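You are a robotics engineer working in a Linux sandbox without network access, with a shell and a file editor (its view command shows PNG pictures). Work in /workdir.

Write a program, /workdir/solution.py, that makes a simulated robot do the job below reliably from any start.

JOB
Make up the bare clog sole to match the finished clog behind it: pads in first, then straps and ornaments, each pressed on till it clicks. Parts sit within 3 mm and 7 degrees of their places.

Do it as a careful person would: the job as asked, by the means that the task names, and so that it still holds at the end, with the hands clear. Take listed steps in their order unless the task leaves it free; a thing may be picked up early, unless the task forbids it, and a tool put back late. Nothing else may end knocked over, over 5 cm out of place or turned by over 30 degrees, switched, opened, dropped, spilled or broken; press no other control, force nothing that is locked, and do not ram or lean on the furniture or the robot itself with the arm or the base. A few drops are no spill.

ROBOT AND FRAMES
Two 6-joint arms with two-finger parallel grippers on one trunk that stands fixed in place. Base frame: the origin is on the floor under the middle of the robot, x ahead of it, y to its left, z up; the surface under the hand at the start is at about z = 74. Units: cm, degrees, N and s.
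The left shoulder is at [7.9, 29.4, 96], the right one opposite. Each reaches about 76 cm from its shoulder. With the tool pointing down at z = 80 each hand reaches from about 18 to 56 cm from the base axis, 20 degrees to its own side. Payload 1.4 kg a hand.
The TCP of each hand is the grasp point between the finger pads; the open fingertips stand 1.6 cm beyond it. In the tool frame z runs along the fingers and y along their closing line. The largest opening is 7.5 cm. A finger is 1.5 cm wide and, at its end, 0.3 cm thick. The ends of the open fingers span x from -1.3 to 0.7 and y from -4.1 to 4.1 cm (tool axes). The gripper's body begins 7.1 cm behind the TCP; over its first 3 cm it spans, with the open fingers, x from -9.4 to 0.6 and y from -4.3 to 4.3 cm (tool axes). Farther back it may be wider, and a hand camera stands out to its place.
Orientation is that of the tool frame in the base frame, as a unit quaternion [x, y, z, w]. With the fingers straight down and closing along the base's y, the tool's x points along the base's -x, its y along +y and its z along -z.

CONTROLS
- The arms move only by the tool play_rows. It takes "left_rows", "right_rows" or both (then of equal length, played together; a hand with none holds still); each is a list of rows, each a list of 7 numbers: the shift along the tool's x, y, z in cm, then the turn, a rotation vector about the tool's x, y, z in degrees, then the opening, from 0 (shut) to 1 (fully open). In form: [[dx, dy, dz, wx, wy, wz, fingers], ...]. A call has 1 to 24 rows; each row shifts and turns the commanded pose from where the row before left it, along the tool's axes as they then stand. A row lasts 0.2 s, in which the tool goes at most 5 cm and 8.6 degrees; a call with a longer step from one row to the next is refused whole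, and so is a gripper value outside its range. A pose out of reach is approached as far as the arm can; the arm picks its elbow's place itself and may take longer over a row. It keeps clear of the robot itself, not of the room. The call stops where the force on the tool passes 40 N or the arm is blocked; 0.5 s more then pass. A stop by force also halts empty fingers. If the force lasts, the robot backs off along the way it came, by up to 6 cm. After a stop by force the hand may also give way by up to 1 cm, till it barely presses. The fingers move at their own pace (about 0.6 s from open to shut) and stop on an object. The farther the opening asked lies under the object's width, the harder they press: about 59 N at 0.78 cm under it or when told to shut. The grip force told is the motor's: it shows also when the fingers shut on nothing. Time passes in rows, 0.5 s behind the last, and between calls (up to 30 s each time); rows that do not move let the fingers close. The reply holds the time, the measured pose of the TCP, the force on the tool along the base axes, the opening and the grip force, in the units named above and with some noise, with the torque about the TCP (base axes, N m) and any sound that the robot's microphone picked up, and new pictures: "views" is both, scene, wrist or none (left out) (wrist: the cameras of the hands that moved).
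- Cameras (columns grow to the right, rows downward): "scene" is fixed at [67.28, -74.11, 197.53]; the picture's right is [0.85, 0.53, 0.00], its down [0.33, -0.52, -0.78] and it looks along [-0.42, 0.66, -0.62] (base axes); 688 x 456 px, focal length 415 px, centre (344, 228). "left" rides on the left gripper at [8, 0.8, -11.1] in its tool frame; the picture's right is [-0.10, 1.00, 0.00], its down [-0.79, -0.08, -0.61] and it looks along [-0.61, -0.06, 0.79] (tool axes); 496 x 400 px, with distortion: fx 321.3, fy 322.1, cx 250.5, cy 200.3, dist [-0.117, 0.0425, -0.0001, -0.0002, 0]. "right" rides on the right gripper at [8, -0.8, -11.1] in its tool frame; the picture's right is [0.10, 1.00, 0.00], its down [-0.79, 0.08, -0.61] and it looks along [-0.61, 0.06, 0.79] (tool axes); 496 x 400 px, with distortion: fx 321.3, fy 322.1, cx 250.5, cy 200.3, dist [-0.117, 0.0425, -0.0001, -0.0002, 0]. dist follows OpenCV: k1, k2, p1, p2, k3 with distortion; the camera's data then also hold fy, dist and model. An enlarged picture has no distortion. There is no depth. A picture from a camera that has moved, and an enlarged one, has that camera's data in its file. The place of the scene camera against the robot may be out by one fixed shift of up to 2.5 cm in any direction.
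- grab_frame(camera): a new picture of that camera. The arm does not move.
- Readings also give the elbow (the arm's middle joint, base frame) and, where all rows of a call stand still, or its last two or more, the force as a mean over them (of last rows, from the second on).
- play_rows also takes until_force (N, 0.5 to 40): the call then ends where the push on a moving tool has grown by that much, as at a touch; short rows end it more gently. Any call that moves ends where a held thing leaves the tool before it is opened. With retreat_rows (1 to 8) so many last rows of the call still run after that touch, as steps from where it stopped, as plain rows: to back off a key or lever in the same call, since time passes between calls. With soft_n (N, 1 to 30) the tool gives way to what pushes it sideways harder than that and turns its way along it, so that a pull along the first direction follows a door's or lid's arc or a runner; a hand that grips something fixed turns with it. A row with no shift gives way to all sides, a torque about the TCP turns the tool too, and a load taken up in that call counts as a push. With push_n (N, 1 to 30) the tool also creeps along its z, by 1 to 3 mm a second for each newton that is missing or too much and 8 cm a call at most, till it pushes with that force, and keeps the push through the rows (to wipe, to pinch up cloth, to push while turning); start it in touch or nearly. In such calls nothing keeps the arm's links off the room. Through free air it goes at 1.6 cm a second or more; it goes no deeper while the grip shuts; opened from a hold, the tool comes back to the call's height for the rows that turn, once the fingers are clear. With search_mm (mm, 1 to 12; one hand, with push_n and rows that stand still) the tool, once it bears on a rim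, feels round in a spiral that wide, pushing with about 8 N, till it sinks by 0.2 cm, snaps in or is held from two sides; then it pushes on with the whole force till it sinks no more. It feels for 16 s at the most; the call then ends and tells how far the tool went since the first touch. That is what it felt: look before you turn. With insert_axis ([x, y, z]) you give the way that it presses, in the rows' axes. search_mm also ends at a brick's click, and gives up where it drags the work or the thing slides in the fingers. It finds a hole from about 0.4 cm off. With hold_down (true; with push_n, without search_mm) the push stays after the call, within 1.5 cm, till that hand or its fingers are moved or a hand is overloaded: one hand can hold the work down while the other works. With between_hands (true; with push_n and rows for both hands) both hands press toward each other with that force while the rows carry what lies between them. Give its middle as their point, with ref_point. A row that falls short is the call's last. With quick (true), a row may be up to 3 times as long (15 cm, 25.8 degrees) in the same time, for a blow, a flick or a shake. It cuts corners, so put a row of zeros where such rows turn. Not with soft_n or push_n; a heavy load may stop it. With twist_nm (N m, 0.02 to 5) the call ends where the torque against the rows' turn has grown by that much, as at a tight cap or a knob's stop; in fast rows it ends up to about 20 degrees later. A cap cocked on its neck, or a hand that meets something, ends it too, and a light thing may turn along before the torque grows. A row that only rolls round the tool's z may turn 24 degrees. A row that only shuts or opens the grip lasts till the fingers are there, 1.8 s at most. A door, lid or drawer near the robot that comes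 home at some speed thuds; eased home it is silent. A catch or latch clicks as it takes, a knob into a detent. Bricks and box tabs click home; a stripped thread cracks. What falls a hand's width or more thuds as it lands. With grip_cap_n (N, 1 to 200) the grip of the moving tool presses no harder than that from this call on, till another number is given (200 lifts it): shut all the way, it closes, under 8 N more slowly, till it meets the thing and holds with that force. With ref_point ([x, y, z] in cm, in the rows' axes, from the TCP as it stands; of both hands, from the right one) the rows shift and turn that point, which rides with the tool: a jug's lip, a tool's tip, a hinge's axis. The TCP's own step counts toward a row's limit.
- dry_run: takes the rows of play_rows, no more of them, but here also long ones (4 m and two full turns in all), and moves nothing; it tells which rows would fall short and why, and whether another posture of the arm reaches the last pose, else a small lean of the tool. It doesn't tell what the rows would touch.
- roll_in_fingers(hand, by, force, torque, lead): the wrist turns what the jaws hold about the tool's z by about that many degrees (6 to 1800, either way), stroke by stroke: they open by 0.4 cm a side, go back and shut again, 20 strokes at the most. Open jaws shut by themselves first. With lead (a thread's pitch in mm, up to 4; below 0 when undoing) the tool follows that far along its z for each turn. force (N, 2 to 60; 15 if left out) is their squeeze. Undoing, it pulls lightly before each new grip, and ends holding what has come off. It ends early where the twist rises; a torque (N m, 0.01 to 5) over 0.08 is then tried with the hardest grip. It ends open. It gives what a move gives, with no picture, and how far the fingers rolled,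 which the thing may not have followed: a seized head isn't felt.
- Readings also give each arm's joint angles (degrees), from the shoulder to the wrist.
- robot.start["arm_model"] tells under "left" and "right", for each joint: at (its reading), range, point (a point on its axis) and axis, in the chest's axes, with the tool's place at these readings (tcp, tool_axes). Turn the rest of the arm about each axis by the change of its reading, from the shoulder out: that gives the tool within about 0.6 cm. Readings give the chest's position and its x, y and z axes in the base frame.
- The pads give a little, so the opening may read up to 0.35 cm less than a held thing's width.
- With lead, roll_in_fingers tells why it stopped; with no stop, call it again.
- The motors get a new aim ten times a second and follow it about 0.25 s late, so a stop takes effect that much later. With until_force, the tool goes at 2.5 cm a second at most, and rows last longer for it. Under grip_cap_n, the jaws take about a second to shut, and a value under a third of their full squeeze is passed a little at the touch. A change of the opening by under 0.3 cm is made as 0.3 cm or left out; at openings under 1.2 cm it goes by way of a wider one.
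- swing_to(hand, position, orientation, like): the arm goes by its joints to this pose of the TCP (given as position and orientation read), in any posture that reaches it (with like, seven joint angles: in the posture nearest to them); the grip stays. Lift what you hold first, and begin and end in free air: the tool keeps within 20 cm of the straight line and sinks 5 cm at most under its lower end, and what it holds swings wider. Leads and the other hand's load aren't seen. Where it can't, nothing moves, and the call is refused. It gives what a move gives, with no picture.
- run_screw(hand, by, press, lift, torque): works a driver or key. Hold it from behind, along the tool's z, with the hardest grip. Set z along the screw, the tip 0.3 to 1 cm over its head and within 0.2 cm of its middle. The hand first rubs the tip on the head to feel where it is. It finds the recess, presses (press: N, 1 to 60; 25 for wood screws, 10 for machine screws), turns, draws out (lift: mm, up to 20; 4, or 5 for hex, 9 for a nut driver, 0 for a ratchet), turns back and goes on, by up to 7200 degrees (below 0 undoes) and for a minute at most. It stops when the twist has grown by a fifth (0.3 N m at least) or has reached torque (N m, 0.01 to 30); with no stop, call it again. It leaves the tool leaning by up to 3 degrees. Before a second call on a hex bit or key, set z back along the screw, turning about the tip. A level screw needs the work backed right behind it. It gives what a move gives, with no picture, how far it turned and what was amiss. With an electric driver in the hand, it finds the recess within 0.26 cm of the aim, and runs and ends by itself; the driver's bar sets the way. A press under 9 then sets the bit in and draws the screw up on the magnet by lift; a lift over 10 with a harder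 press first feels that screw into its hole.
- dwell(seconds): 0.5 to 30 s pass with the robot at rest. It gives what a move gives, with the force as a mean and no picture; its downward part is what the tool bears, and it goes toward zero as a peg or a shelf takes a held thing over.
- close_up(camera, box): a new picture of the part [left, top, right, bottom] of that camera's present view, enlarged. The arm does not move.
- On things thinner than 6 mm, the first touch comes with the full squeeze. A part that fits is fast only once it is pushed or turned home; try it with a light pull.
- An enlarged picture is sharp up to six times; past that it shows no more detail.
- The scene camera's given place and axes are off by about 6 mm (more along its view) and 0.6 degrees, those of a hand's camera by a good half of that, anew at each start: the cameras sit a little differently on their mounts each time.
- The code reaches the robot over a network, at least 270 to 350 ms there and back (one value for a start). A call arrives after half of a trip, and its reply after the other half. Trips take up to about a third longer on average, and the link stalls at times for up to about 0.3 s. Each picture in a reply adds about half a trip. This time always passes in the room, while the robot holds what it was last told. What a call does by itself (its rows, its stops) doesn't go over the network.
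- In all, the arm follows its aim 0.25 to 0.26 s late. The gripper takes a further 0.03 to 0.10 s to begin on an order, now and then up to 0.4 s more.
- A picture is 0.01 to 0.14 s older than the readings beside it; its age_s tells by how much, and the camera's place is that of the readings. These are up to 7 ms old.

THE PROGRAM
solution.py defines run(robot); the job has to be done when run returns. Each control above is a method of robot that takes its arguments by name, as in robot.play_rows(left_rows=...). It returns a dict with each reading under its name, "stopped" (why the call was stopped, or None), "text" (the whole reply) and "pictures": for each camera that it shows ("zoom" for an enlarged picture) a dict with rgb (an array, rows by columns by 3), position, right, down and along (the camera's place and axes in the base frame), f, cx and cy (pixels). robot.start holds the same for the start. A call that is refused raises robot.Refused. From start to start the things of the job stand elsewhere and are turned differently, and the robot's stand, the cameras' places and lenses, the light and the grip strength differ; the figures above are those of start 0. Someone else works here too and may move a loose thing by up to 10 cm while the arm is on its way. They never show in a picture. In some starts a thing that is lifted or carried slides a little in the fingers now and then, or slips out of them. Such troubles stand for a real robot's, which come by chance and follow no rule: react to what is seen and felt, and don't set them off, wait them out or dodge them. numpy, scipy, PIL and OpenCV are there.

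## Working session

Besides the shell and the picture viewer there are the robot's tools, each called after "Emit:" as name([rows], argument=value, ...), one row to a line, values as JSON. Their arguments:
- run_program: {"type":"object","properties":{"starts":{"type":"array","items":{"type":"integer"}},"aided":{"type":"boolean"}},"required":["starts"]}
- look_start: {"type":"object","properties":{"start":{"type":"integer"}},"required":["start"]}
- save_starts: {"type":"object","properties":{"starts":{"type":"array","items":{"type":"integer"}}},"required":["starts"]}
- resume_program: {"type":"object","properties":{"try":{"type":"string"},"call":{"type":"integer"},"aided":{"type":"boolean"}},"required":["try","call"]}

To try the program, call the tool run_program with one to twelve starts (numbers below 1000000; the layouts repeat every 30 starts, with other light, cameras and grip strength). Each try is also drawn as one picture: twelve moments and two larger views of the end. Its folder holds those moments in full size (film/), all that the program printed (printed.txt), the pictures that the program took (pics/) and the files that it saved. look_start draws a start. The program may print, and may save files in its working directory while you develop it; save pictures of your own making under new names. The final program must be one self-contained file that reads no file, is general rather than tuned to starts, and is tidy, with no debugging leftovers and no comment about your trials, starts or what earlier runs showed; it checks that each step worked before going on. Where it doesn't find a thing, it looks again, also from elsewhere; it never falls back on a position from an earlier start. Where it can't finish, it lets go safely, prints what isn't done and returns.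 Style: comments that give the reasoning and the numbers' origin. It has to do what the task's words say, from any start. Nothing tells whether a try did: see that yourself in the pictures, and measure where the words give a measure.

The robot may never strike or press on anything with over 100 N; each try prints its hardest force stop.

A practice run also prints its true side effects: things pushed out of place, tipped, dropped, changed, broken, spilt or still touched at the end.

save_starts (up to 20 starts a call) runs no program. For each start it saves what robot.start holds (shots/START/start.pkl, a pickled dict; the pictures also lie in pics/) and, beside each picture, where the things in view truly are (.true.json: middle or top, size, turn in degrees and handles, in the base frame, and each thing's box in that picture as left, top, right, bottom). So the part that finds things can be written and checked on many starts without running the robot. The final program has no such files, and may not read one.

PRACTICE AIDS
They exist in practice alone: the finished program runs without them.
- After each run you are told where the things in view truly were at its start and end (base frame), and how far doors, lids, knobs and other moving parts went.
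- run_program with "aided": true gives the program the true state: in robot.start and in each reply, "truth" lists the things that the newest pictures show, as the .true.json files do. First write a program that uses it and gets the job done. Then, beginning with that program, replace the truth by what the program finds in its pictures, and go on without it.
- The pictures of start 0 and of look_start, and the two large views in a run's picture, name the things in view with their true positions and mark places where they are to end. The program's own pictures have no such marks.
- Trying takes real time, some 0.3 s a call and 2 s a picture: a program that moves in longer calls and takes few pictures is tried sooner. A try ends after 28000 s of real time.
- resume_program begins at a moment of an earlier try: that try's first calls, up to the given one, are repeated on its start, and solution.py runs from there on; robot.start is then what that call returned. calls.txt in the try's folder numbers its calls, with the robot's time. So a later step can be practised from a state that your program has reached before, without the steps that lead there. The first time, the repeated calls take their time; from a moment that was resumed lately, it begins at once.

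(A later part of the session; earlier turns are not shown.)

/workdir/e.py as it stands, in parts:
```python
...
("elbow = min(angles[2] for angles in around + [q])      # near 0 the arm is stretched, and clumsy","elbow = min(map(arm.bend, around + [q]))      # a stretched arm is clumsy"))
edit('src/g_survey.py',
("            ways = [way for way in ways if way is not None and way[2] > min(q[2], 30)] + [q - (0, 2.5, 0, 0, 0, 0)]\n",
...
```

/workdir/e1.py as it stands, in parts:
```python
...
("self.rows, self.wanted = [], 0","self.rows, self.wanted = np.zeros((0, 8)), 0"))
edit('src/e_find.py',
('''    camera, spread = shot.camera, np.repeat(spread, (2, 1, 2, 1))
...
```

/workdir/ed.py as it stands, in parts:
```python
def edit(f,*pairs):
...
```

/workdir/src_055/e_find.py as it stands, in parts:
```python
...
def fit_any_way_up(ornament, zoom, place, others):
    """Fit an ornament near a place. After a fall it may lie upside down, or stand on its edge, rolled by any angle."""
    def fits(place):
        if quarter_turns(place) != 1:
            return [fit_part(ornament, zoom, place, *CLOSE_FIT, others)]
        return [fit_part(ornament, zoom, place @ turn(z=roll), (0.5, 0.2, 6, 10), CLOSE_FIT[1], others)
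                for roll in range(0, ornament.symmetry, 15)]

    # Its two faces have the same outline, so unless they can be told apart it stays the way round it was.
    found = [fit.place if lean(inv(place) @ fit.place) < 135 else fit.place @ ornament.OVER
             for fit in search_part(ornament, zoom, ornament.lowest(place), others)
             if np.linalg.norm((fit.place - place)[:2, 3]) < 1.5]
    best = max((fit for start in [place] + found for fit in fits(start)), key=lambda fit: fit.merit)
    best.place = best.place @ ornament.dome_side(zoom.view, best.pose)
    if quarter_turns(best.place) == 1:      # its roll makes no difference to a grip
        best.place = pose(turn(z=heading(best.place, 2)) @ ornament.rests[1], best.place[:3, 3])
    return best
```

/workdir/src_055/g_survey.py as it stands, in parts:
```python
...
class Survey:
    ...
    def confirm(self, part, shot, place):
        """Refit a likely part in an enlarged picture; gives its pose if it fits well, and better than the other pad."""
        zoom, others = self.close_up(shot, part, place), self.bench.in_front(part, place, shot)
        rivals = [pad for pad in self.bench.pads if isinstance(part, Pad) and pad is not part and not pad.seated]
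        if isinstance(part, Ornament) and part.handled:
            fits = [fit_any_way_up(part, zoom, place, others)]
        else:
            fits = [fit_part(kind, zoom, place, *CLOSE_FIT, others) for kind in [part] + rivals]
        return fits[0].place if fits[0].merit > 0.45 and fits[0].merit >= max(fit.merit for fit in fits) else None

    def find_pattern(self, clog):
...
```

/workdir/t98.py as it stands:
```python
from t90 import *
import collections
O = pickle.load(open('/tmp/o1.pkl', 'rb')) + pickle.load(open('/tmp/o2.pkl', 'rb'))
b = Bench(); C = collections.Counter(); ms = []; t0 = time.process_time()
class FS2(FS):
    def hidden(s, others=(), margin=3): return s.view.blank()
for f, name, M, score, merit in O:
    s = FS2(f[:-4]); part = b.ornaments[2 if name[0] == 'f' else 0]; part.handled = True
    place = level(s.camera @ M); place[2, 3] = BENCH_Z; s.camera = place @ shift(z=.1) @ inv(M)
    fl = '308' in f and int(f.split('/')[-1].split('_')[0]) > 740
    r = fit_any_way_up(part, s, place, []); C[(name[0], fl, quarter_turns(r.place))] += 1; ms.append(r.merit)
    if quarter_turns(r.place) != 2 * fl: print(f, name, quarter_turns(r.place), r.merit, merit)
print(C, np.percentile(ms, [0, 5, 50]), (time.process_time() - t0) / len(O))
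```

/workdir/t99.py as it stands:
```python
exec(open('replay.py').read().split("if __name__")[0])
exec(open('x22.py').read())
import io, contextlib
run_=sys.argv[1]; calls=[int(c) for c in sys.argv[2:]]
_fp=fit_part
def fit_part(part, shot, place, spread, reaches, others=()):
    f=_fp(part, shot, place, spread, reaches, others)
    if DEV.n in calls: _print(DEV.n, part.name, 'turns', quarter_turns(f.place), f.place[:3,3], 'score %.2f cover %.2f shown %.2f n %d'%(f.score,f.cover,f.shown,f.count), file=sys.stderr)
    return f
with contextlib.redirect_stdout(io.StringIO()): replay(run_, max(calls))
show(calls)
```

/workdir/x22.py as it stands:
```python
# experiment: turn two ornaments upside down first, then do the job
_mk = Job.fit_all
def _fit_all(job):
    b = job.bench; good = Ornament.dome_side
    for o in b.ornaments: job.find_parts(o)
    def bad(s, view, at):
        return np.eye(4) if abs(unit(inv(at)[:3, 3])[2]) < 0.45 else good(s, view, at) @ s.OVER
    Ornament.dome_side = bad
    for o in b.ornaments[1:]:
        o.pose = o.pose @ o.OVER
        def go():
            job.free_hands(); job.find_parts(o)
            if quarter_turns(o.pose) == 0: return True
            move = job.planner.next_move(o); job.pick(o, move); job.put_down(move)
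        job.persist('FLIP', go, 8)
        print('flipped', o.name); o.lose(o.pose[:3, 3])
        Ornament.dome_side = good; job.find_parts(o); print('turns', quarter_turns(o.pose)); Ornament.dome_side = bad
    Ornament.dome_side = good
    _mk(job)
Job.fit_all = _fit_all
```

```bash
cd /workdir && (SRC=src_055 python3 t99.py 055_start319 1035 1037 1038 1051 1054 1162 2>&1 | grep -E "^(1037|1038|1162)" | head -30); ls -la v/a.png
```

```text
1037 flower ornament turns 1 [40.14 24.64 75.69] score 0.33 cover 0.00 shown 1.00 n 23
1038 flower ornament turns 0 [47.59 46.07 74.23] score 0.00 cover 0.63 shown 0.46 n 0
1038 flower ornament turns 0 [47.6  46.05 74.23] score 0.00 cover 0.62 shown 0.46 n 0
1038 flower ornament turns 1 [40.14 24.48 75.51] score 0.27 cover 0.04 shown 1.00 n 19
1038 flower ornament turns 1 [40.1  24.17 75.74] score 0.86 cover 0.08 shown 1.00 n 62
1038 flower ornament turns 1 [40.15 24.13 75.55] score 0.41 cover 0.00 shown 1.00 n 31
1038 flower ornament turns 1 [40.29 24.47 75.58] score 0.15 cover 0.00 shown 1.00 n 10
1038 flower ornament turns 0 [40.2  31.71 77.56] score 0.47 cover 0.26 shown 1.00 n 53
1038 flower ornament turns 0 [40.17 31.84 77.54] score 0.47 cover 0.27 shown 1.00 n 53
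1162 flower ornament turns 1 [40.   22.97 75.72] score 0.29 cover 0.79 shown 1.00 n 21
1162 flower ornament turns 1 [40.01 23.87 75.71] score 0.29 cover 0.80 shown 1.00 n 21
1162 flower ornament turns 1 [39.94 23.76 75.74] score 0.89 cover 0.98 shown 1.00 n 64
1162 flower ornament turns 1 [39.95 23.76 75.75] score 0.90 cover 0.98 shown 1.00 n 65
1162 flower ornament turns 1 [39.52 23.77 75.73] score 0.18 cover 0.61 shown 1.00 n 14
1162 flower ornament turns 1 [39.52 23.7  75.81] score 0.44 cover 0.67 shown 1.00 n 31
-rw-r--r-- 1 agent agent 1284531 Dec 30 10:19 v/a.png
```

View /workdir/v/a.png

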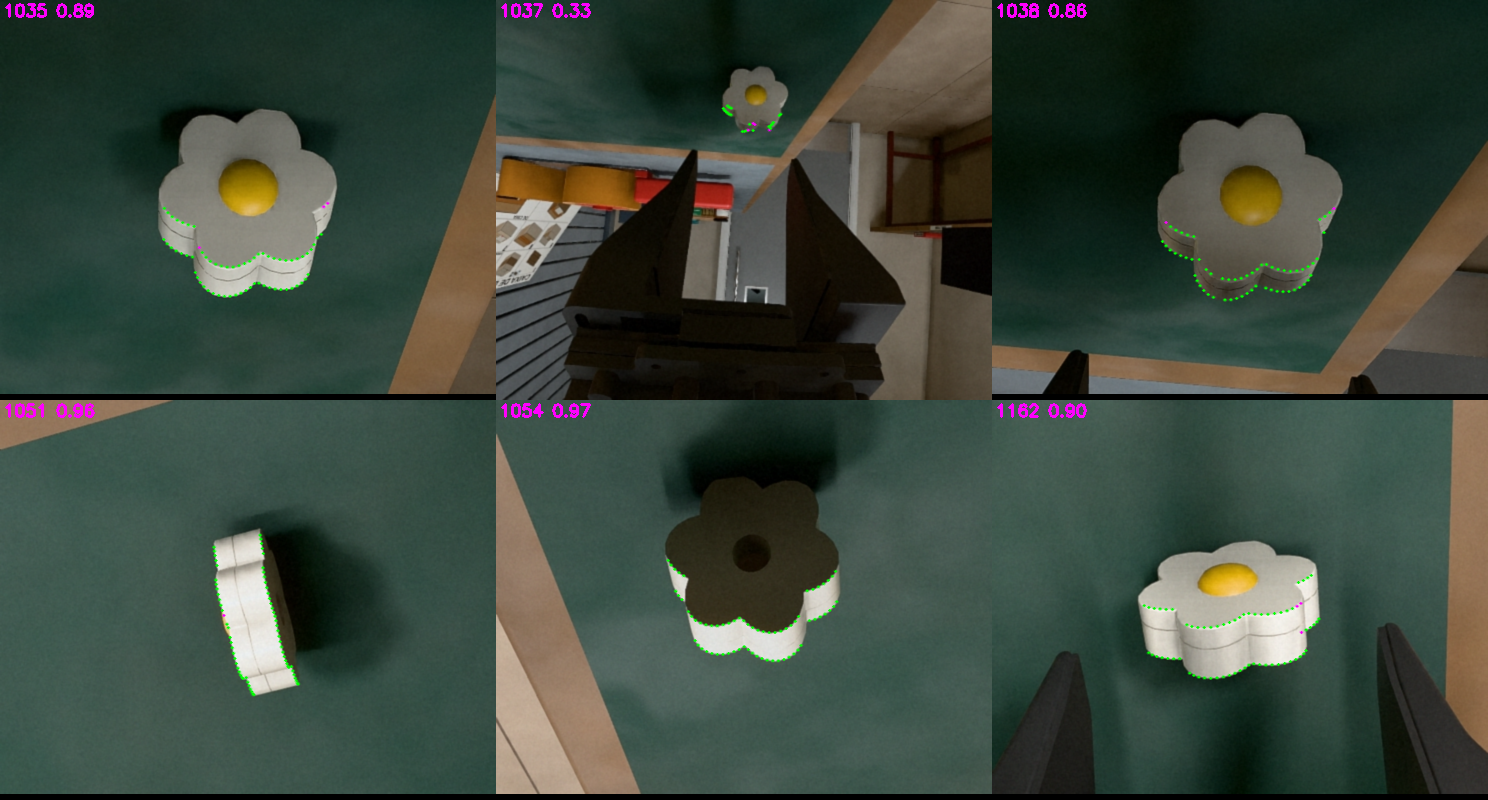

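```bash
cd /workdir && python3 - <<'E'
from ed import edit
edit('src/g_survey.py',
("""        return fits[0].place if fits[0].merit > 0.45 and fits[0].merit >= max(fit.merit for fit in fits) else None
""","""        if part.pose is not None and fits[0].score > 0.8:      # expected there, it may be dull in the hand's shadow
            return fits[0].place
        return fits[0].place if fits[0].merit > 0.45 and fits[0].merit >= max(fit.merit for fit in fits) else None
"""))
edit('src/e_find.py',
("""    best = max((fit for start in [place] + found for fit in fits(start)), key=lambda fit: fit.merit)
""","""    best = max((fit for start in [place] + found for fit in fits(start)), key=lambda fit: fit.merit + fit.score / 5)
"""))
E
awk 'length>120' src/*.py | wc -l; python3 t98.py | tail -1; rm -rf src_056; cp -r src src_056; ./build.sh dev; tail -2 solution.py; cat sm.sh
```

```text
0
Counter({('f', False, 0): 102, ('b', False, 0): 98, ('b', True, 2): 33}) [0.567 0.727 0.845] 0.07177479246781115
hook(Job, 'touch', before=lambda s, arm, part, grasp: say('TOUCH', arm.side, 'tilt %.0f' % (180 - lean(part.pose @ grasp.tool)), 'q', arm.q))
hook(Job, 'lift_off', lambda r, s, arm, g: say('LIFT off ok'))
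#!/bin/sh
# short summary of runs
for r in "$@"; do echo "== $r"; grep -E "STRAIN|calib|PATTERN|MOVE|PRINT|IN |PRESS|TOUCH|LIFT|MEASURE|GONE|EXC|missing|TEXT" runs/$r/log.txt | grep -v "heard: snap" | sed -E 's/ [0-9]+s\]/]/; s/scores.*vs/vs/; s/ornament//; s/ +/ /g' | cut -c1-150; done
```

Emit:
run_program(starts=[320,321,322,323,324,325,326,327,328,329,330,331])

```text
start 320: the program ran to its end; ended at 991 s after 661 calls; force stops 0; side effects: none; picture: runs/056_start320/film.png
truly, at the start (base frame, cm): bare clog sole middle [44.7, 10.8, 75.7], turned -82.0 degrees; round clog pad middle [48.8, -11.1, 74.4], turned -108.0 degrees; long clog pad middle [32.4, 0.3, 74.4], turned -57.0 degrees; yellow clog strap middle [56.4, 25.5, 75.0], turned -93.0 degrees; brass ornament middle [33.4, 8.1, 74.4], turned -109.0 degrees; red clog strap middle [40.4, 37.5, 76.8], turned -74.0 degrees; flower ornament middle [39.3, -9.8, 74.4], turned -107.0 degrees; blue clog strap middle [31.8, 31.7, 77.4], turned -78.0 degrees; brass ornament middle [34.7, -11.9, 74.4], turned -90.0 degrees; knob rose middle [44.3, -42.0, 74.4], turned -90.0 degrees; finished clog middle [67.8, 10.5, 82.8], turned -90.0 degrees; keyhole shield middle [43.8, -48.0, 74.4], turned -90.0 degrees; pattern riser middle [67.8, 10.5, 76.0], turned -90.0 degrees
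truly, at the end (base frame, cm): bare clog sole middle [44.7, 10.8, 75.7], turned -82.0 degrees; round clog pad middle [43.6, 18.7, 77.2], turned -83.0 degrees; long clog pad middle [45.7, 5.7, 77.2], turned -82.0 degrees; yellow clog strap middle [46.1, 2.3, 78.6], turned -82.0 degrees; brass ornament middle [44.7, 9.8, 83.1], turned -74.0 degrees; red clog strap middle [45.4, 6.1, 79.2], turned -82.0 degrees; flower ornament middle [45.4, 6.1, 81.9], turned -22.0 degrees; blue clog strap middle [44.7, 9.8, 79.8], turned -82.0 degrees; brass ornament middle [46.1, 2.3, 80.8], turned -35.0 degrees; knob rose middle [44.3, -42.0, 74.4], turned -90.0 degrees; keyhole shield middle [43.8, -48.0, 74.4], turned -90.0 degrees; latch follower middle [44.3, -54.2, 75.1], turned -90.0 degrees; red tape gun middle [45.7, 54.2, 76.9], turned 5.0 degrees; latch bolt middle [50.4, -49.3, 74.9], turned -90.0 degrees; dead bolt middle [56.3, -50.8, 75.2], turned -90.0 degrees; snib slide middle [62.0, -43.7, 75.0], turned -90.0 degrees
truly, parts that move: small brown carton back bottom flap turns from 90 (shut) to 0 (open) degrees: 0 at the start, 0 to 0 on the way, 0 at the end; small brown carton right bottom flap turns from 90 (shut) to 0 (open) degrees: -0 at the start, -0 to -0 on the way, -0 at the end; small brown carton right wall turns from 90 (shut) to 0 (open) degrees: 2 at the start, 2 to 2 on the way, 2 at the end; small brown carton right top flap turns from 90 (shut) to 0 (open) degrees: -0 at the start, -0 to -0 on the way, -0 at the end
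[296] The yellow strap: the way down is no longer free.
[661] The clog is made up.
[661] cpu 37

start 321: the program ran to its end; ended at 1161 s after 748 calls; force stops 0; side effects: none; picture: runs/056_start321/film.png
truly, at the start (base frame, cm): bare clog sole middle [59.3, 18.1, 75.7], turned -107.0 degrees; round clog pad middle [64.6, -2.9, 74.4], turned -121.0 degrees; long clog pad middle [52.6, -9.5, 74.4], turned -90.0 degrees; yellow clog strap middle [68.0, 36.1, 76.2], turned -79.0 degrees; brass ornament middle [47.7, 8.1, 74.4], turned -52.0 degrees; red clog strap middle [63.1, 43.9, 76.8], turned -87.0 degrees; flower ornament middle [39.4, -4.6, 74.4], turned -92.0 degrees; blue clog strap middle [50.3, 40.7, 77.4], turned -100.0 degrees; brass ornament middle [47.0, -10.5, 74.4], turned -68.0 degrees; red tape gun middle [55.7, 59.2, 76.9], turned 5.0 degrees; knob rose middle [54.3, -37.0, 74.4], turned -90.0 degrees; small brown carton right bottom flap middle [44.1, 79.5, 74.4], turned to -0.0 degrees (shut 90.0, open 0.0); small brown carton back bottom flap middle [43.7, 83.0, 75.1], turned to 0.0 degrees (shut 90.0, open 0.0)
truly, at the end (base frame, cm): bare clog sole middle [59.3, 18.0, 75.7], turned -107.0 degrees; round clog pad middle [61.6, 25.7, 77.2], turned -107.0 degrees; long clog pad middle [58.0, 13.0, 77.2], turned -107.0 degrees; yellow clog strap middle [57.0, 9.7, 78.6], turned -107.0 degrees; brass ornament middle [57.0, 9.7, 80.8], turned -40.0 degrees; red clog strap middle [58.0, 13.4, 79.2], turned -107.0 degrees; flower ornament middle [58.0, 13.4, 81.9], turned 74.0 degrees; blue clog strap middle [58.9, 17.1, 79.8], turned -107.0 degrees; brass ornament middle [58.9, 17.1, 83.1], turned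 -59.0 degrees; keyhole shield middle [53.8, -43.0, 74.4], turned -90.0 degrees; knob rose middle [54.3, -37.0, 74.4], turned -90.0 degrees; latch bolt middle [60.4, -44.3, 74.9], turned -90.0 degrees; red tape gun middle [55.7, 59.2, 76.9], turned 5.0 degrees
truly, parts that move: small brown carton right bottom flap turns from 90 (shut) to 0 (open) degrees: -0 at the start, -0 to -0 on the way, -0 at the end; small brown carton back bottom flap turns from 90 (shut) to 0 (open) degrees: 0 at the start, 0 to 0 on the way, 0 at the end; small brown carton back top flap turns from 90 (shut) to 0 (open) degrees: 0 at the start, 0 to 0 on the way, 0 at the end; small brown carton back wall turns from 90 (shut) to 0 (open) degrees: 178 at the start, 178 to 178 on the way, 178 at the end
[748] The clog is made up.
[748] cpu 41

start 322: the program ran to its end; ended at 1172 s after 731 calls; force stops 0; side effects: none; picture: runs/056_start322/film.png
truly, at the start (base frame, cm): bare clog sole middle [47.5, 15.8, 75.7], turned -86.0 degrees; round clog pad middle [59.7, 0.7, 74.4], turned -49.0 degrees; long clog pad middle [48.4, -2.4, 74.4], turned -96.0 degrees; yellow clog strap middle [60.1, 27.1, 76.2], turned -104.0 degrees; brass ornament middle [34.3, 7.9, 74.4], turned -100.0 degrees; red clog strap middle [61.4, 40.6, 76.8], turned -108.0 degrees; flower ornament middle [51.6, -9.1, 74.4], turned -84.0 degrees; blue clog strap middle [39.7, 35.9, 75.0], turned 103.0 degrees; brass ornament middle [46.1, -12.2, 74.4], turned -75.0 degrees; red tape gun middle [50.7, 59.2, 76.9], turned 5.0 degrees; knob rose middle [49.3, -37.0, 74.4], turned -90.0 degrees; small brown carton right bottom flap middle [39.1, 79.5, 74.4], turned to -0.0 degrees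 (shut 90.0, open 0.0); keyhole shield middle [48.8, -43.0, 74.4], turned -90.0 degrees; small brown carton back bottom flap middle [38.7, 83.0, 75.1], turned to 0.0 degrees (shut 90.0, open 0.0); small brown carton right wall middle [47.3, 79.5, 74.4], turned to 2.0 degrees (shut 90.0, open 0.0)
truly, at the end (base frame, cm): bare clog sole middle [47.5, 15.7, 75.7], turned -86.0 degrees; round clog pad middle [46.9, 23.8, 77.2], turned -85.0 degrees; long clog pad middle [48.1, 10.5, 77.2], turned -85.0 degrees; yellow clog strap middle [48.3, 7.2, 78.6], turned -86.0 degrees; brass ornament middle [47.4, 14.7, 83.1], turned -119.0 degrees; red clog strap middle [47.9, 10.9, 79.2], turned -86.0 degrees; flower ornament middle [47.9, 10.9, 81.9], turned -86.0 degrees; blue clog strap middle [47.4, 14.7, 79.8], turned -86.0 degrees; brass ornament middle [48.3, 7.2, 80.8], turned -68.0 degrees; keyhole shield middle [48.8, -43.0, 74.4], turned -90.0 degrees; latch follower middle [49.3, -49.2, 75.1], turned -90.0 degrees; knob rose middle [49.3, -37.0, 74.4], turned -90.0 degrees; latch bolt middle [55.4, -44.3, 74.9], turned -90.0 degrees; red tape gun middle [50.7, 59.2, 76.9], turned 5.0 degrees; dead bolt middle [61.3, -45.8, 75.2], turned -90.0 degrees
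truly, parts that move: small brown carton right bottom flap turns from 90 (shut) to 0 (open) degrees: -0 at the start, -0 to -0 on the way, -0 at the end; small brown carton back bottom flap turns from 90 (shut) to 0 (open) degrees: 0 at the start, 0 to 0 on the way, 0 at the end; small brown carton right wall turns from 90 (shut) to 0 (open) degrees: 2 at the start, 2 to 2 on the way, 2 at the end; small brown carton back top flap turns from 90 (shut) to 0 (open) degrees: 0 at the start, 0 to 0 on the way, 0 at the end; small brown carton back wall turns from 90 (shut) to 0 (open) degrees: 178 at the start, 178 to 178 on the way, 178 at the end
[731] The clog is made up.
[731] cpu 50

start 323: the program ran to its end; ended at 876 s after 559 calls; force stops 0; side effects: none; picture: runs/056_start323/film.png
truly, at the start (base frame, cm): bare clog sole middle [50.1, 20.5, 75.7], turned -80.0 degrees; round clog pad middle [52.9, -0.3, 74.4], turned -102.0 degrees; long clog pad middle [43.5, -4.1, 74.4], turned -91.0 degrees; yellow clog strap middle [49.4, 39.5, 76.2], turned -93.0 degrees; brass ornament middle [28.1, 20.4, 74.4], turned 22.0 degrees; red clog strap middle [37.1, 34.6, 76.8], turned -102.0 degrees; flower ornament middle [29.0, 14.8, 74.4], turned -118.0 degrees; blue clog strap middle [35.2, 45.7, 75.0], turned -171.0 degrees; brass ornament middle [29.4, -1.6, 74.4], turned -97.0 degrees; latch follower middle [44.3, -44.2, 75.1], turned -90.0 degrees; keyhole shield middle [43.8, -38.0, 74.4], turned -90.0 degrees; knob rose middle [44.3, -32.0, 74.4], turned -90.0 degrees; latch bolt middle [50.4, -39.3, 74.9], turned -90.0 degrees; dead bolt middle [56.3, -40.8, 75.2], turned -90.0 degrees; snib slide middle [62.0, -33.7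, 75.0], turned -90.0 degrees; green lever plate middle [62.5, -51.7, 75.8], turned -90.0 degrees
truly, at the end (base frame, cm): bare clog sole middle [50.1, 20.6, 75.7], turned -80.0 degrees; round clog pad middle [48.7, 28.4, 77.2], turned -80.0 degrees; long clog pad middle [51.1, 15.5, 77.2], turned -80.0 degrees; yellow clog strap middle [51.8, 12.1, 78.6], turned -80.0 degrees; brass ornament middle [51.8, 12.1, 80.8], turned -45.0 degrees; red clog strap middle [51.0, 15.9, 79.2], turned -80.0 degrees; flower ornament middle [51.0, 15.9, 81.9], turned -140.0 degrees; blue clog strap middle [50.1, 19.6, 79.8], turned 100.0 degrees; brass ornament middle [50.1, 19.6, 83.1], turned -98.0 degrees; latch follower middle [44.3, -44.2, 75.1], turned -90.0 degrees; keyhole shield middle [43.8, -38.0, 74.4], turned -90.0 degrees; knob rose middle [44.3, -32.0, 74.4], turned -90.0 degrees; latch bolt middle [50.4, -39.3, 74.9], turned -90.0 degrees; dead bolt middle [56.3, -40.8, 75.2], turned -90.0 degrees; red tape gun middle [45.7, 64.2, 76.9], turned 5.0 degrees; snib slide middle [62.0, -33.7, 75.0], turned -90.0 degrees
truly, parts that move: small brown carton back bottom flap turns from 90 (shut) to 0 (open) degrees: 0 at the start, 0 to 0 on the way, 0 at the end; small brown carton back wall turns from 90 (shut) to 0 (open) degrees: 178 at the start, 178 to 178 on the way, 178 at the end; small brown carton back top flap turns from 90 (shut) to 0 (open) degrees: 0 at the start, 0 to 0 on the way, 0 at the end
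[559] The clog is made up.
[559] cpu 29

start 324: the program ran to its end; ended at 1013 s after 616 calls; force stops 0; side effects: none; picture: runs/056_start324/film.png
truly, at the start (base frame, cm): bare clog sole middle [55.4, 5.8, 75.7], turned -96.0 degrees; round clog pad middle [62.8, -17.1, 74.4], turned -114.0 degrees; long clog pad middle [52.2, -12.9, 74.4], turned 128.0 degrees; yellow clog strap middle [70.4, 24.9, 76.2], turned -63.0 degrees; brass ornament middle [45.3, -2.4, 74.4], turned 48.0 degrees; red clog strap middle [57.3, 32.7, 76.8], turned -64.0 degrees; flower ornament middle [45.5, -9.0, 74.4], turned -81.0 degrees; blue clog strap middle [44.9, 27.0, 77.4], turned -76.0 degrees; brass ornament middle [37.9, -9.2, 74.4], turned -1.0 degrees
truly, at the end (base frame, cm): bare clog sole middle [55.3, 5.8, 75.7], turned -97.0 degrees; round clog pad middle [56.2, 13.7, 77.2], turned 83.0 degrees; long clog pad middle [55.0, 0.7, 77.2], turned 83.0 degrees; yellow clog strap middle [54.5, -2.8, 78.6], turned -97.0 degrees; brass ornament middle [54.5, -2.8, 80.8], turned 70.0 degrees; red clog strap middle [54.8, 1.0, 79.2], turned -97.0 degrees; flower ornament middle [54.8, 1.0, 81.9], turned -97.0 degrees; blue clog strap middle [55.0, 4.8, 79.8], turned -97.0 degrees; brass ornament middle [55.0, 4.8, 83.1], turned 8.0 degrees; keyhole shield middle [53.8, -53.0, 74.4], turned -90.0 degrees; red tape gun middle [55.7, 49.2, 76.9], turned 5.0 degrees; latch follower middle [54.3, -59.2, 75.1], turned -90.0 degrees; small brown carton back bottom flap middle [43.7, 73.0, 75.1], turned to 0.0 degrees (shut 90.0, open 0.0); latch bolt middle [60.4, -54.3, 74.9], turned -90.0 degrees
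truly, parts that move: small brown carton back bottom flap turns from 90 (shut) to 0 (open) degrees: 0 at the start, 0 to 0 on the way, 0 at the end; small brown carton right bottom flap turns from 90 (shut) to 0 (open) degrees: -0 at the start, -0 to -0 on the way, -0 at the end; small brown carton right wall turns from 90 (shut) to 0 (open) degrees: 2 at the start, 2 to 2 on the way, 2 at the end; small brown carton back wall turns from 90 (shut) to 0 (open) degrees: 178 at the start, 178 to 178 on the way, 178 at the end; small brown carton back top flap turns from 90 (shut) to 0 (open) degrees: 0 at the start, 0 to 0 on the way, 0 at the end; small brown carton right top flap turns from 90 (shut) to 0 (open) degrees: -0 at the start, -0 to -0 on the way, -0 at the end
[616] The clog is made up.
[616] cpu 37

start 325: the program ran to its end; ended at 1060 s after 701 calls; force stops 0; side effects: none; picture: runs/056_start325/film.png
truly, at the start (base frame, cm): bare clog sole middle [54.0, 14.7, 75.7], turned -84.0 degrees; round clog pad middle [65.7, 4.4, 74.4], turned -115.0 degrees; long clog pad middle [52.5, -3.9, 74.4], turned -103.0 degrees; yellow clog strap middle [57.1, 31.2, 76.2], turned -77.0 degrees; brass ornament middle [42.9, 15.0, 74.4], turned -93.0 degrees; red clog strap middle [58.7, 43.2, 75.0], turned -38.0 degrees; flower ornament middle [43.3, 3.6, 74.4], turned -112.0 degrees; blue clog strap middle [44.8, 32.8, 77.4], turned -118.0 degrees; brass ornament middle [50.2, -12.2, 74.4], turned -62.0 degrees; latch follower middle [54.3, -49.2, 75.1], turned -90.0 degrees; keyhole shield middle [53.8, -43.0, 74.4], turned -90.0 degrees; knob rose middle [54.3, -37.0, 74.4], turned -90.0 degrees; latch bolt middle [60.4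, -44.2, 74.9], turned -90.0 degrees; dead bolt middle [66.3, -45.7, 75.2], turned -90.0 degrees
truly, at the end (base frame, cm): bare clog sole middle [54.0, 14.7, 75.7], turned -84.0 degrees; round clog pad middle [53.0, 22.7, 77.2], turned -84.0 degrees; long clog pad middle [54.6, 9.5, 77.2], turned -85.0 degrees; yellow clog strap middle [55.1, 6.2, 78.6], turned -84.0 degrees; brass ornament middle [53.9, 13.7, 83.1], turned 75.0 degrees; red clog strap middle [54.5, 9.9, 79.2], turned -84.0 degrees; flower ornament middle [54.5, 9.9, 81.9], turned 36.0 degrees; blue clog strap middle [53.9, 13.7, 79.8], turned -84.0 degrees; brass ornament middle [55.1, 6.2, 80.8], turned -65.0 degrees; keyhole shield middle [53.8, -43.0, 74.4], turned -90.0 degrees; knob rose middle [54.3, -37.0, 74.4], turned -90.0 degrees; latch bolt middle [60.4, -44.2, 74.9], turned -90.0 degrees; red tape gun middle [55.7, 59.2, 76.9], turned 5.0 degrees
truly, parts that move: small brown carton back wall turns from 90 (shut) to 0 (open) degrees: 178 at the start, 178 to 178 on the way, 178 at the end; small brown carton back top flap turns from 90 (shut) to 0 (open) degrees: 0 at the start, 0 to 0 on the way, 0 at the end; small brown carton back bottom flap turns from 90 (shut) to 0 (open) degrees: 0 at the start, 0 to 0 on the way, 0 at the end; small brown carton right top flap turns from 90 (shut) to 0 (open) degrees: -0 at the start, -0 to -0 on the way, -0 at the end; small brown carton right wall turns from 90 (shut) to 0 (open) degrees: 2 at the start, 2 to 2 on the way, 2 at the end
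[328] The red strap: it was not where it had been seen.
[701] The clog is made up.
[701] cpu 37

start 326: the program ran to its end; ended at 975 s after 625 calls; force stops 0; side effects: none; picture: runs/056_start326/film.png
truly, at the start (base frame, cm): bare clog sole middle [48.1, 15.7, 75.7], turned -80.0 degrees; round clog pad middle [53.0, -7.2, 74.4], turned -66.0 degrees; long clog pad middle [40.4, -6.2, 74.4], turned -87.0 degrees; yellow clog strap middle [55.4, 34.3, 76.2], turned -107.0 degrees; brass ornament middle [36.9, 8.7, 74.4], turned -111.0 degrees; red clog strap middle [57.0, 41.6, 76.8], turned -64.0 degrees; flower ornament middle [32.3, 5.1, 74.4], turned -87.0 degrees; blue clog strap middle [31.4, 32.3, 77.4], turned -57.0 degrees; brass ornament middle [36.4, 0.2, 74.4], turned -70.0 degrees; knob rose middle [44.3, -37.0, 74.4], turned -90.0 degrees; finished clog middle [67.8, 15.5, 82.8], turned -90.0 degrees; latch bolt middle [50.4, -44.3, 74.9], turned -90.0 degrees
truly, at the end (base frame, cm): bare clog sole middle [48.2, 15.7, 75.7], turned -81.0 degrees; round clog pad middle [46.7, 23.5, 77.2], turned -80.0 degrees; long clog pad middle [49.2, 10.7, 77.2], turned -81.0 degrees; yellow clog strap middle [49.8, 7.3, 78.6], turned -81.0 degrees; brass ornament middle [49.8, 7.3, 80.8], turned -159.0 degrees; red clog strap middle [49.0, 11.0, 79.2], turned -81.0 degrees; flower ornament middle [49.0, 11.0, 81.9], turned -140.0 degrees; blue clog strap middle [48.2, 14.7, 79.8], turned -81.0 degrees; brass ornament middle [48.2, 14.7, 83.1], turned -77.0 degrees; keyhole shield middle [43.8, -43.0, 74.4], turned -90.0 degrees; latch follower middle [44.3, -49.2, 75.1], turned -90.0 degrees; knob rose middle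 [44.3, -37.0, 74.4], turned -90.0 degrees; latch bolt middle [50.4, -44.3, 74.9], turned -90.0 degrees; red tape gun middle [45.7, 59.2, 76.9], turned 5.0 degrees; dead bolt middle [56.3, -45.8, 75.2], turned -90.0 degrees; snib slide middle [62.0, -38.7, 75.0], turned -90.0 degrees
[625] The clog is made up.
[625] cpu 32

start 327: the program ran to its end; ended at 989 s after 625 calls; force stops 0; side effects: none; picture: runs/056_start327/film.png
truly, at the start (base frame, cm): bare clog sole middle [46.0, 7.2, 75.7], turned -73.0 degrees; round clog pad middle [60.0, -13.2, 74.4], turned -73.0 degrees; long clog pad middle [41.9, -14.1, 74.4], turned -91.0 degrees; yellow clog strap middle [53.8, 23.5, 76.2], turned -86.0 degrees; brass ornament middle [32.2, 5.1, 74.4], turned 86.0 degrees; red clog strap middle [60.4, 31.5, 76.8], turned -88.0 degrees; flower ornament middle [30.8, -13.8, 74.4], turned -101.0 degrees; blue clog strap middle [37.1, 30.9, 75.0], turned -144.0 degrees; brass ornament middle [35.8, -16.0, 74.4], turned -79.0 degrees; red tape gun middle [45.7, 49.2, 76.9], turned 5.0 degrees; small brown carton right bottom flap middle [34.1, 69.5, 74.4], turned to -0.0 degrees (shut 90.0, open 0.0); small brown carton back bottom flap middle [33.7, 73.0, 75.1], turned to 0.0 degrees (shut 90.0, open 0.0); small brown carton right wall middle [42.3, 69.5, 74.4], turned to 2.0 degrees (shut 90.0, open 0.0); small brown carton back wall middle [42.3, 73.0, 75.1], turned to 178.0 degrees (shut 90.0, open 0.0); small brown carton back top flap middle [51.0, 73.0, 75.1], turned to 0.0 degrees (shut 90.0, open 0.0); knob rose middle [44.3, -47.0, 74.4], turned -90.0 degrees
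truly, at the end (base frame, cm): bare clog sole middle [46.0, 7.2, 75.7], turned -72.0 degrees; round clog pad middle [43.5, 14.9, 77.2], turned -72.0 degrees; long clog pad middle [47.6, 2.4, 77.2], turned 107.0 degrees; yellow clog strap middle [48.8, -0.9, 78.6], turned -73.0 degrees; brass ornament middle [48.8, -0.9, 80.8], turned -75.0 degrees; red clog strap middle [47.5, 2.7, 79.2], turned -72.0 degrees; flower ornament middle [47.5, 2.7, 81.9], turned -133.0 degrees; blue clog strap middle [46.2, 6.2, 79.8], turned 107.0 degrees; brass ornament middle [46.2, 6.2, 83.1], turned -61.0 degrees; knob rose middle [44.3, -47.0, 74.4], turned -90.0 degrees; keyhole shield middle [43.8, -53.0, 74.4], turned -90.0 degrees; red tape gun middle [45.7, 49.2, 76.9], turned 5.0 degrees; latch follower middle [44.3, -59.2, 75.1], turned -90.0 degrees; latch bolt middle [50.4, -54.3, 74.9], turned -90.0 degrees; dead bolt middle [56.3, -55.8, 75.2], turned -90.0 degrees; small brown carton back bottom flap middle [33.7, 73.0, 75.1], turned to 0.0 degrees (shut 90.0, open 0.0)
truly, parts that move: small brown carton right bottom flap turns from 90 (shut) to 0 (open) degrees: -0 at the start, -0 to -0 on the way, -0 at the end; small brown carton back bottom flap turns from 90 (shut) to 0 (open) degrees: 0 at the start, 0 to 0 on the way, 0 at the end; small brown carton right wall turns from 90 (shut) to 0 (open) degrees: 2 at the start, 2 to 2 on the way, 2 at the end; small brown carton back wall turns from 90 (shut) to 0 (open) degrees: 178 at the start, 178 to 178 on the way, 178 at the end; small brown carton back top flap turns from 90 (shut) to 0 (open) degrees: 0 at the start, 0 to 0 on the way, 0 at the end; small brown carton right top flap turns from 90 (shut) to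 0 (open) degrees: -0 at the start, -0 to -0 on the way, -0 at the end
[625] The clog is made up.
[625] cpu 37

start 328: the program ran to its end; ended at 1055 s after 677 calls; force stops 0; side effects: none; picture: runs/056_start328/film.png
truly, at the start (base frame, cm): bare clog sole middle [47.1, 15.9, 75.7], turned -84.0 degrees; round clog pad middle [55.9, -4.6, 74.4], turned -102.0 degrees; long clog pad middle [44.4, -8.5, 74.4], turned -101.0 degrees; yellow clog strap middle [54.9, 32.4, 76.2], turned -90.0 degrees; brass ornament middle [35.2, 2.8, 74.4], turned -110.0 degrees; red clog strap middle [63.4, 40.1, 76.8], turned -55.0 degrees; flower ornament middle [36.2, -2.4, 74.4], turned -137.0 degrees; blue clog strap middle [41.5, 43.7, 75.0], turned 114.0 degrees; brass ornament middle [35.7, -11.9, 74.4], turned -110.0 degrees
truly, at the end (base frame, cm): bare clog sole middle [47.1, 15.9, 75.7], turned -84.0 degrees; round clog pad middle [46.2, 23.8, 77.2], turned -84.0 degrees; long clog pad middle [47.8, 10.9, 77.2], turned -84.0 degrees; yellow clog strap middle [48.2, 7.4, 78.6], turned -84.0 degrees; brass ornament middle [48.2, 7.4, 80.8], turned -166.0 degrees; red clog strap middle [47.7, 11.1, 79.2], turned -84.0 degrees; flower ornament middle [47.7, 11.1, 81.9], turned 157.0 degrees; blue clog strap middle [47.0, 14.9, 79.8], turned -84.0 degrees; brass ornament middle [47.0, 14.9, 83.1], turned 152.0 degrees; latch follower middle [49.3, -49.2, 75.1], turned -90.0 degrees; knob rose middle [49.3, -37.0, 74.4], turned -90.0 degrees; latch bolt middle [55.4, -44.2, 74.9], turned -90.0 degrees; red tape gun middle [50.7, 59.2, 76.9], turned 5.0 degrees; dead bolt middle [61.3, -45.7, 75.2], turned -90.0 degrees
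truly, parts that move: small brown carton back top flap turns from 90 (shut) to 0 (open) degrees: 0 at the start, 0 to 0 on the way, 0 at the end; small brown carton back wall turns from 90 (shut) to 0 (open) degrees: 178 at the start, 178 to 178 on the way, 178 at the end; small brown carton back bottom flap turns from 90 (shut) to 0 (open) degrees: 0 at the start, 0 to 0 on the way, 0 at the end; small brown carton right bottom flap turns from 90 (shut) to 0 (open) degrees: -0 at the start, -0 to -0 on the way, -0 at the end
[677] The clog is made up.
[677] cpu 41

start 329: the program ran to its end; ended at 890 s after 600 calls; force stops 0; side effects: none; picture: runs/056_start329/film.png
truly, at the start (base frame, cm): bare clog sole middle [45.3, 10.1, 75.7], turned -89.0 degrees; round clog pad middle [57.0, -0.4, 74.4], turned 107.0 degrees; long clog pad middle [32.7, 3.3, 74.4], turned 156.0 degrees; yellow clog strap middle [55.2, 23.9, 76.2], turned -83.0 degrees; brass ornament middle [29.5, -2.9, 74.4], turned -82.0 degrees; red clog strap middle [60.0, 29.6, 76.8], turned -82.0 degrees; flower ornament middle [39.1, -7.5, 74.4], turned -111.0 degrees; blue clog strap middle [40.5, 32.1, 77.4], turned -66.0 degrees; brass ornament middle [40.8, -13.2, 74.4], turned -44.0 degrees; red tape gun middle [45.7, 54.2, 76.9], turned 5.0 degrees; small brown carton right bottom flap middle [34.1, 74.5, 74.4], turned to -0.0 degrees (shut 90.0, open 0.0); small brown carton back bottom flap middle [33.7, 78.0, 75.1], turned to 0.0 degrees (shut 90.0, open 0.0); small brown carton right wall middle [42.3, 74.5, 74.4], turned to 2.0 degrees (shut 90.0, open 0.0); small brown carton back wall middle [42.3, 78.0, 75.1], turned to 178.0 degrees (shut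 90.0, open 0.0); small brown carton right top flap middle [50.6, 74.5, 74.4], turned to -0.0 degrees (shut 90.0, open 0.0)
truly, at the end (base frame, cm): bare clog sole middle [45.3, 10.1, 75.7], turned -89.0 degrees; round clog pad middle [45.0, 18.2, 77.2], turned 92.0 degrees; long clog pad middle [45.7, 5.0, 77.2], turned 92.0 degrees; yellow clog strap middle [45.7, 1.5, 78.6], turned -88.0 degrees; brass ornament middle [45.2, 9.1, 83.1], turned -114.0 degrees; red clog strap middle [45.5, 5.3, 79.2], turned -89.0 degrees; flower ornament middle [45.5, 5.3, 81.9], turned -149.0 degrees; blue clog strap middle [45.2, 9.1, 79.8], turned -89.0 degrees; brass ornament middle [45.7, 1.5, 80.8], turned 19.0 degrees; knob rose middle [44.3, -42.0, 74.4], turned -90.0 degrees; keyhole shield middle [43.8, -48.0, 74.4], turned -90.0 degrees; latch follower middle [44.3, -54.2, 75.1], turned -90.0 degrees; red tape gun middle [45.7, 54.2, 76.9], turned 5.0 degrees; latch bolt middle [50.4, -49.3, 74.9], turned -90.0 degrees; dead bolt middle [56.3, -50.8, 75.2], turned -90.0 degrees; small brown carton back bottom flap middle [33.7, 78.0, 75.1], turned to 0.0 degrees (shut 90.0, open 0.0)
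truly, parts that move: small brown carton right bottom flap turns from 90 (shut) to 0 (open) degrees: -0 at the start, -0 to -0 on the way, -0 at the end; small brown carton back bottom flap turns from 90 (shut) to 0 (open) degrees: 0 at the start, 0 to 0 on the way, 0 at the end; small brown carton right wall turns from 90 (shut) to 0 (open) degrees: 2 at the start, 2 to 2 on the way, 2 at the end; small brown carton back wall turns from 90 (shut) to 0 (open) degrees: 178 at the start, 178 to 178 on the way, 178 at the end; small brown carton right top flap turns from 90 (shut) to 0 (open) degrees: -0 at the start, -0 to -0 on the way, -0 at the end
[69] The long pad: it was not where it had been seen.
[600] The clog is made up.
[600] cpu 34

start 330: the program ran to its end; ended at 1031 s after 671 calls; force stops 0; side effects: none; picture: runs/056_start330/film.png
truly, at the start (base frame, cm): bare clog sole middle [45.8, 13.5, 75.7], turned -10.0 degrees; round clog pad middle [58.7, -0.8, 74.4], turned -137.0 degrees; long clog pad middle [46.4, -9.4, 74.4], turned -95.0 degrees; yellow clog strap middle [55.4, 28.0, 76.2], turned -60.0 degrees; brass ornament middle [43.0, 3.9, 74.4], turned -127.0 degrees; red clog strap middle [44.7, 34.5, 76.8], turned -86.0 degrees; flower ornament middle [37.0, 2.9, 74.4], turned -54.0 degrees; blue clog strap middle [41.3, 27.6, 77.4], turned -69.0 degrees; brass ornament middle [39.5, -7.8, 74.4], turned -108.0 degrees; red tape gun middle [50.7, 59.2, 76.9], turned 5.0 degrees; knob rose middle [49.3, -37.0, 74.4], turned -90.0 degrees; small brown carton right bottom flap middle [39.1, 79.5, 74.4], turned to -0.0 degrees (shut 90.0, open 0.0); keyhole shield middle [48.8, -43.0, 74.4], turned -90.0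 degrees; small brown carton back bottom flap middle [38.7, 83.0, 75.1], turned to 0.0 degrees (shut 90.0, open 0.0); small brown carton right wall middle [47.3, 79.5, 74.4], turned to 2.0 degrees (shut 90.0, open 0.0)
truly, at the end (base frame, cm): bare clog sole middle [45.8, 13.5, 75.7], turned -10.0 degrees; round clog pad middle [37.8, 14.6, 77.2], turned -10.0 degrees; long clog pad middle [51.0, 12.8, 77.2], turned 170.0 degrees; yellow clog strap middle [54.3, 12.3, 78.6], turned 170.0 degrees; brass ornament middle [54.3, 12.3, 80.8], turned -100.0 degrees; red clog strap middle [50.6, 12.8, 79.2], turned 170.0 degrees; flower ornament middle [50.6, 12.8, 81.9], turned -9.0 degrees; blue clog strap middle [46.8, 13.2, 79.8], turned 170.0 degrees; brass ornament middle [46.8, 13.2, 83.1], turned 6.0 degrees; keyhole shield middle [48.8, -43.0, 74.4], turned -90.0 degrees; knob rose middle [49.3, -37.0, 74.4], turned -90.0 degrees; latch bolt middle [55.4, -44.3, 74.9], turned -90.0 degrees; red tape gun middle [50.7, 59.2, 76.9], turned 5.0 degrees; dead bolt middle [61.3, -45.8, 75.2], turned -90.0 degrees
truly, parts that move: small brown carton right bottom flap turns from 90 (shut) to 0 (open) degrees: -0 at the start, -0 to -0 on the way, -0 at the end; small brown carton back bottom flap turns from 90 (shut) to 0 (open) degrees: 0 at the start, 0 to 0 on the way, 0 at the end; small brown carton right wall turns from 90 (shut) to 0 (open) degrees: 2 at the start, 2 to 2 on the way, 2 at the end
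[118] The long pad: it was not where it had been seen.
[671] The clog is made up.
[671] cpu 38

start 331: the program ran to its end; ended at 1000 s after 637 calls; force stops 1, the hardest at 40 N; side effects: none; picture: runs/056_start331/film.png
truly, at the start (base frame, cm): bare clog sole middle [47.3, 17.7, 75.7], turned 84.0 degrees; round clog pad middle [37.1, 7.6, 74.4], turned -87.0 degrees; long clog pad middle [30.4, 4.1, 74.4], turned -77.0 degrees; yellow clog strap middle [58.3, 35.0, 76.2], turned -113.0 degrees; brass ornament middle [30.7, 18.0, 74.4], turned -82.0 degrees; red clog strap middle [49.7, 43.5, 76.8], turned -51.0 degrees; flower ornament middle [41.3, 1.1, 74.4], turned 4.0 degrees; blue clog strap middle [37.7, 37.7, 77.4], turned -121.0 degrees; brass ornament middle [36.1, 0.5, 74.4], turned -118.0 degrees; finished clog middle [67.8, 15.5, 82.8], turned -90.0 degrees; pattern riser middle [67.8, 15.5, 76.0], turned -90.0 degrees
truly, at the end (base frame, cm): bare clog sole middle [47.2, 17.8, 75.7], turned 85.0 degrees; round clog pad middle [46.7, 9.7, 77.2], turned 84.0 degrees; long clog pad middle [47.4, 23.0, 77.2], turned -96.0 degrees; yellow clog strap middle [47.8, 26.3, 78.6], turned -96.0 degrees; brass ornament middle [47.8, 26.3, 80.8], turned 9.0 degrees; red clog strap middle [47.6, 22.5, 79.2], turned -96.0 degrees; flower ornament middle [47.6, 22.5, 81.9], turned 85.0 degrees; blue clog strap middle [47.5, 18.7, 79.8], turned -96.0 degrees; brass ornament middle [47.5, 18.7, 83.1], turned -6.0 degrees; keyhole shield middle [43.8, -43.0, 74.4], turned -90.0 degrees; knob rose middle [44.3, -37.0, 74.4], turned -90.0 degrees; latch follower middle [44.3, -49.2, 75.1], turned -90.0 degrees; latch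 bolt middle [50.4, -44.3, 74.9], turned -90.0 degrees; red tape gun middle [45.7, 59.2, 76.9], turned 5.0 degrees; dead bolt middle [56.3, -45.8, 75.2], turned -90.0 degrees; snib slide middle [62.0, -38.7, 75.0], turned -90.0 degrees
truly, parts that move: small brown carton back top flap turns from 90 (shut) to 0 (open) degrees: 0 at the start, 0 to 0 on the way, 0 at the end; small brown carton back wall turns from 90 (shut) to 0 (open) degrees: 178 at the start, 178 to 178 on the way, 178 at the end; small brown carton back bottom flap turns from 90 (shut) to 0 (open) degrees: 0 at the start, 0 to 0 on the way, 0 at the end; small brown carton right top flap turns from 90 (shut) to 0 (open) degrees: -0 at the start, -0 to -0 on the way, -0 at the end; small brown carton right wall turns from 90 (shut) to 0 (open) degrees: 2 at the start, 2 to 2 on the way, 2 at the end
[179] The round pad: the sole was not where it had been seen.
[564] The brass ornament: it has slid in the fingers, so its height there isn't known.
[637] The clog is made up.
[637] cpu 32
```

```bash
cd /workdir; diff -r src src_056 && grep -v "    off" runs/056_start331/log.txt | awk -F'[[ ]' '($2>=140 && $2<=235) || ($2>=535 && $2<=640)' | cut -c1-175 | grep -v "MEASURE .* strap" | head -80
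```

```text
[142 255s]   confirm round pad [37.27  7.37 73.95] lean 0 
[145 260s]   confirm round pad [37.16  7.39 74.19] lean 0 
[149 265s]   touch_down True load 4.4 
[149 265s]   felt z 74.25 seen 74.19
[158 275s]   settle True steps 9 [ 0.06 -0.18 -0.03 -0.31 -0.23  0.04]
[159 277s]   gripped gap 4.10 of 4.20
[162 280s]   held gap 4.10 [ 0.22  0.   -0.    0.11 -0.07  0.45] score 0.98 
[166 287s]   held gap 4.10 [ 0.2  -0.    0.01  0.07  0.23  0.61] score 0.95 
[166 287s]   sole [47.38 17.6  77.61] 84.7 score 1.00 
[168 291s]   sole [47.33 17.61 77.54] 84.7 score 0.83 
[171 294s]   held gap 4.10 [ 0.21 -0.    0.01  0.09  0.12  0.57] score 0.81 
[171 294s]   sole [47.32 17.6  77.56] 84.7 score 0.69 
[178 302s]   held gap 4.10 [ 0.21 -0.01  0.01  0.06 -0.05  0.6 ] score 0.62 
[179 304s] PRINT The round pad: the sole was not where it had been seen.
[182 311s] find_sole [47.33 17.57 77.38] 84.6
[191 325s]   touch_down True load 3.1 
[191 325s]   let go, load 3.1 gap 4.10
[194 331s] MOVE round pad [36.03 24.04] lean 0 left tilt 0 width 4.2 home
[198 337s]   confirm round pad [36.12 24.07 73.93] lean 0 
[201 341s]   confirm round pad [36.07 24.07 74.  ] lean 0 
[206 348s]   touch_down True load 4.2 
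[206 348s]   felt z 74.09 seen 74.01
[214 357s]   settle True steps 8 [-0.01  0.03 -0.06  0.07  0.22 -0.09]
[215 359s]   gripped gap 4.10 of 4.20
[218 362s]   held gap 4.10 [ 0.    0.    0.02 -0.03 -0.3   0.01] score 0.92 
[222 371s]   held gap 4.10 [ 0.    0.    0.03  0.11 -0.39  0.09] score 0.98 
[222 371s]   sole [47.28 17.56 77.55] 84.6 score 1.00 
[224 375s]   sole [47.26 17.59 77.5 ] 84.7 score 0.86 
[227 378s]   held gap 4.10 [ 0.01  0.01  0.01  0.2  -0.35  0.25] score 0.93 
[227 378s]   sole [47.25 17.59 77.5 ] 84.7 score 1.00 
[234 385s]   held gap 4.10 [ 0.04  0.01 -0.04  0.2  -0.01  0.18] score 0.85 
[234 385s]   sole [47.24 17.58 77.52] 84.8 score 1.00 
[235 387s] IN round pad True steps 10
[538 832s]   sole [47.22 17.67 77.38] 84.8 score 1.00 
[541 839s]   sole [47.22 17.61 77.49] 84.8 score 0.99 
[542 839s] MEASURE brass ornament [ 0.02  0.05 -0.04  3.28 -2.33 -0.38] score 0.92 n 127 off 0.04
[542 839s] MEASURE flower ornament [ 0.    0.   -0.03  0.05 -0.48  0.06] score 0.97 n 220 off 0.03
[542 839s] MOVE brass ornament [36.37  0.16] lean 0 left tilt 0 width 1.7 home
[545 846s]   confirm brass ornament [36.41  0.21 74.01] lean 0 
[548 851s]   confirm brass ornament [36.34  0.24 74.2 ] lean 1 
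[553 858s]   touch_down True load 4.1 
[553 858s]   felt z 74.33 seen 74.28
[556 861s]   settle True steps 3 [ 0.04 -0.07 -0.02 -0.42 -0.27 -0.1 ]
[557 864s]   gripped gap 1.62 of 1.70
[560 866s]   held gap 1.62 [ 0.14  0.01 -0.02  0.17  0.27  0.01] score 0.79 
[564 874s] PRINT The brass ornament: it has slid in the fingers, so its height there isn't known.
[566 879s] find_sole [47.31 17.68 77.4 ] 84.8
[574 895s]   touch_down True load 3.4 
[574 895s]   let go, load 3.4 gap 1.62
[580 909s]   sole [47.25 17.72 77.39] 84.8 score 1.00 
[583 916s]   sole [47.24 17.63 77.5 ] 84.7 score 0.98 
[584 916s] MEASURE brass ornament [ 0.02  0.07 -0.04  4.47 -2.2  -0.27] score 0.95 n 131 off 0.05
[584 916s] MEASURE flower ornament [ 0.01  0.   -0.03 -0.06 -0.71  0.11] score 0.96 n 216 off 0.03
[584 916s] MOVE brass ornament [36.01 20.  ] lean 0 left tilt 0 width 1.7 home
[587 922s]   confirm brass ornament [36.01 20.01 74.03] lean 0 
[590 927s]   confirm brass ornament [35.96 19.86 73.88] lean 0 
[594 932s]   touch_down True load 3.4 
[594 932s]   felt z 74.13 seen 74.02
[602 942s]   settle True steps 8 [-0.    0.04  0.05 -0.08  0.04  0.03]
[603 944s]   gripped gap 1.62 of 1.70
[606 947s]   held gap 1.62 [ 0.09  0.01  0.06  0.05  0.77 -0.02] score 0.72 
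[610 957s]   held gap 1.62 [ 0.08  0.01  0.06  0.16  0.81 -0.01] score 0.79 
[610 957s]   sole [47.2  17.65 77.46] 84.8 score 0.90 
[612 961s]   sole [47.25 17.65 77.44] 84.8 score 0.92 
[615 964s]   held gap 1.62 [ 0.08  0.01  0.06  0.21  0.82 -0.  ] score 0.81 
[615 964s]   sole [47.2  17.65 77.45] 84.8 score 0.90 
[622 972s]   held gap 1.62 [0.08 0.01 0.06 0.31 0.87 0.01] score 0.79 
[622 972s]   sole [47.18 17.62 77.47] 84.7 score 0.91 
[622 972s] IN brass ornament True steps 9
[623 974s]   touch_down True load 3.8 
[626 977s]    TEXT heard: snap
[627 979s] PRESS [5, 8, 11, 2] CLICK 
[627 979s]   let go, load 2.0 gap 1.62
[632 988s]   sole [47.2 17.7 77.4] 84.8 score 1.00 
[635 995s]   sole [47.2  17.61 77.49] 84.7 score 1.00 
[636 995s] MEASURE brass ornament [ 0.02  0.02 -0.05  1.28 -1.82  1.28] score 1.00 n 124 off 0.06
[636 995s] MEASURE brass ornament [ 0.03  0.06 -0.03  3.8  -2.58 -0.16] score 0.93 n 128 off 0.04
[636 995s] MEASURE flower ornament [ 0.    0.   -0.03 -0.02 -0.6   0.08] score 0.98 n 222 off 0.03
[637 1000s] PRINT The clog is made up.
```

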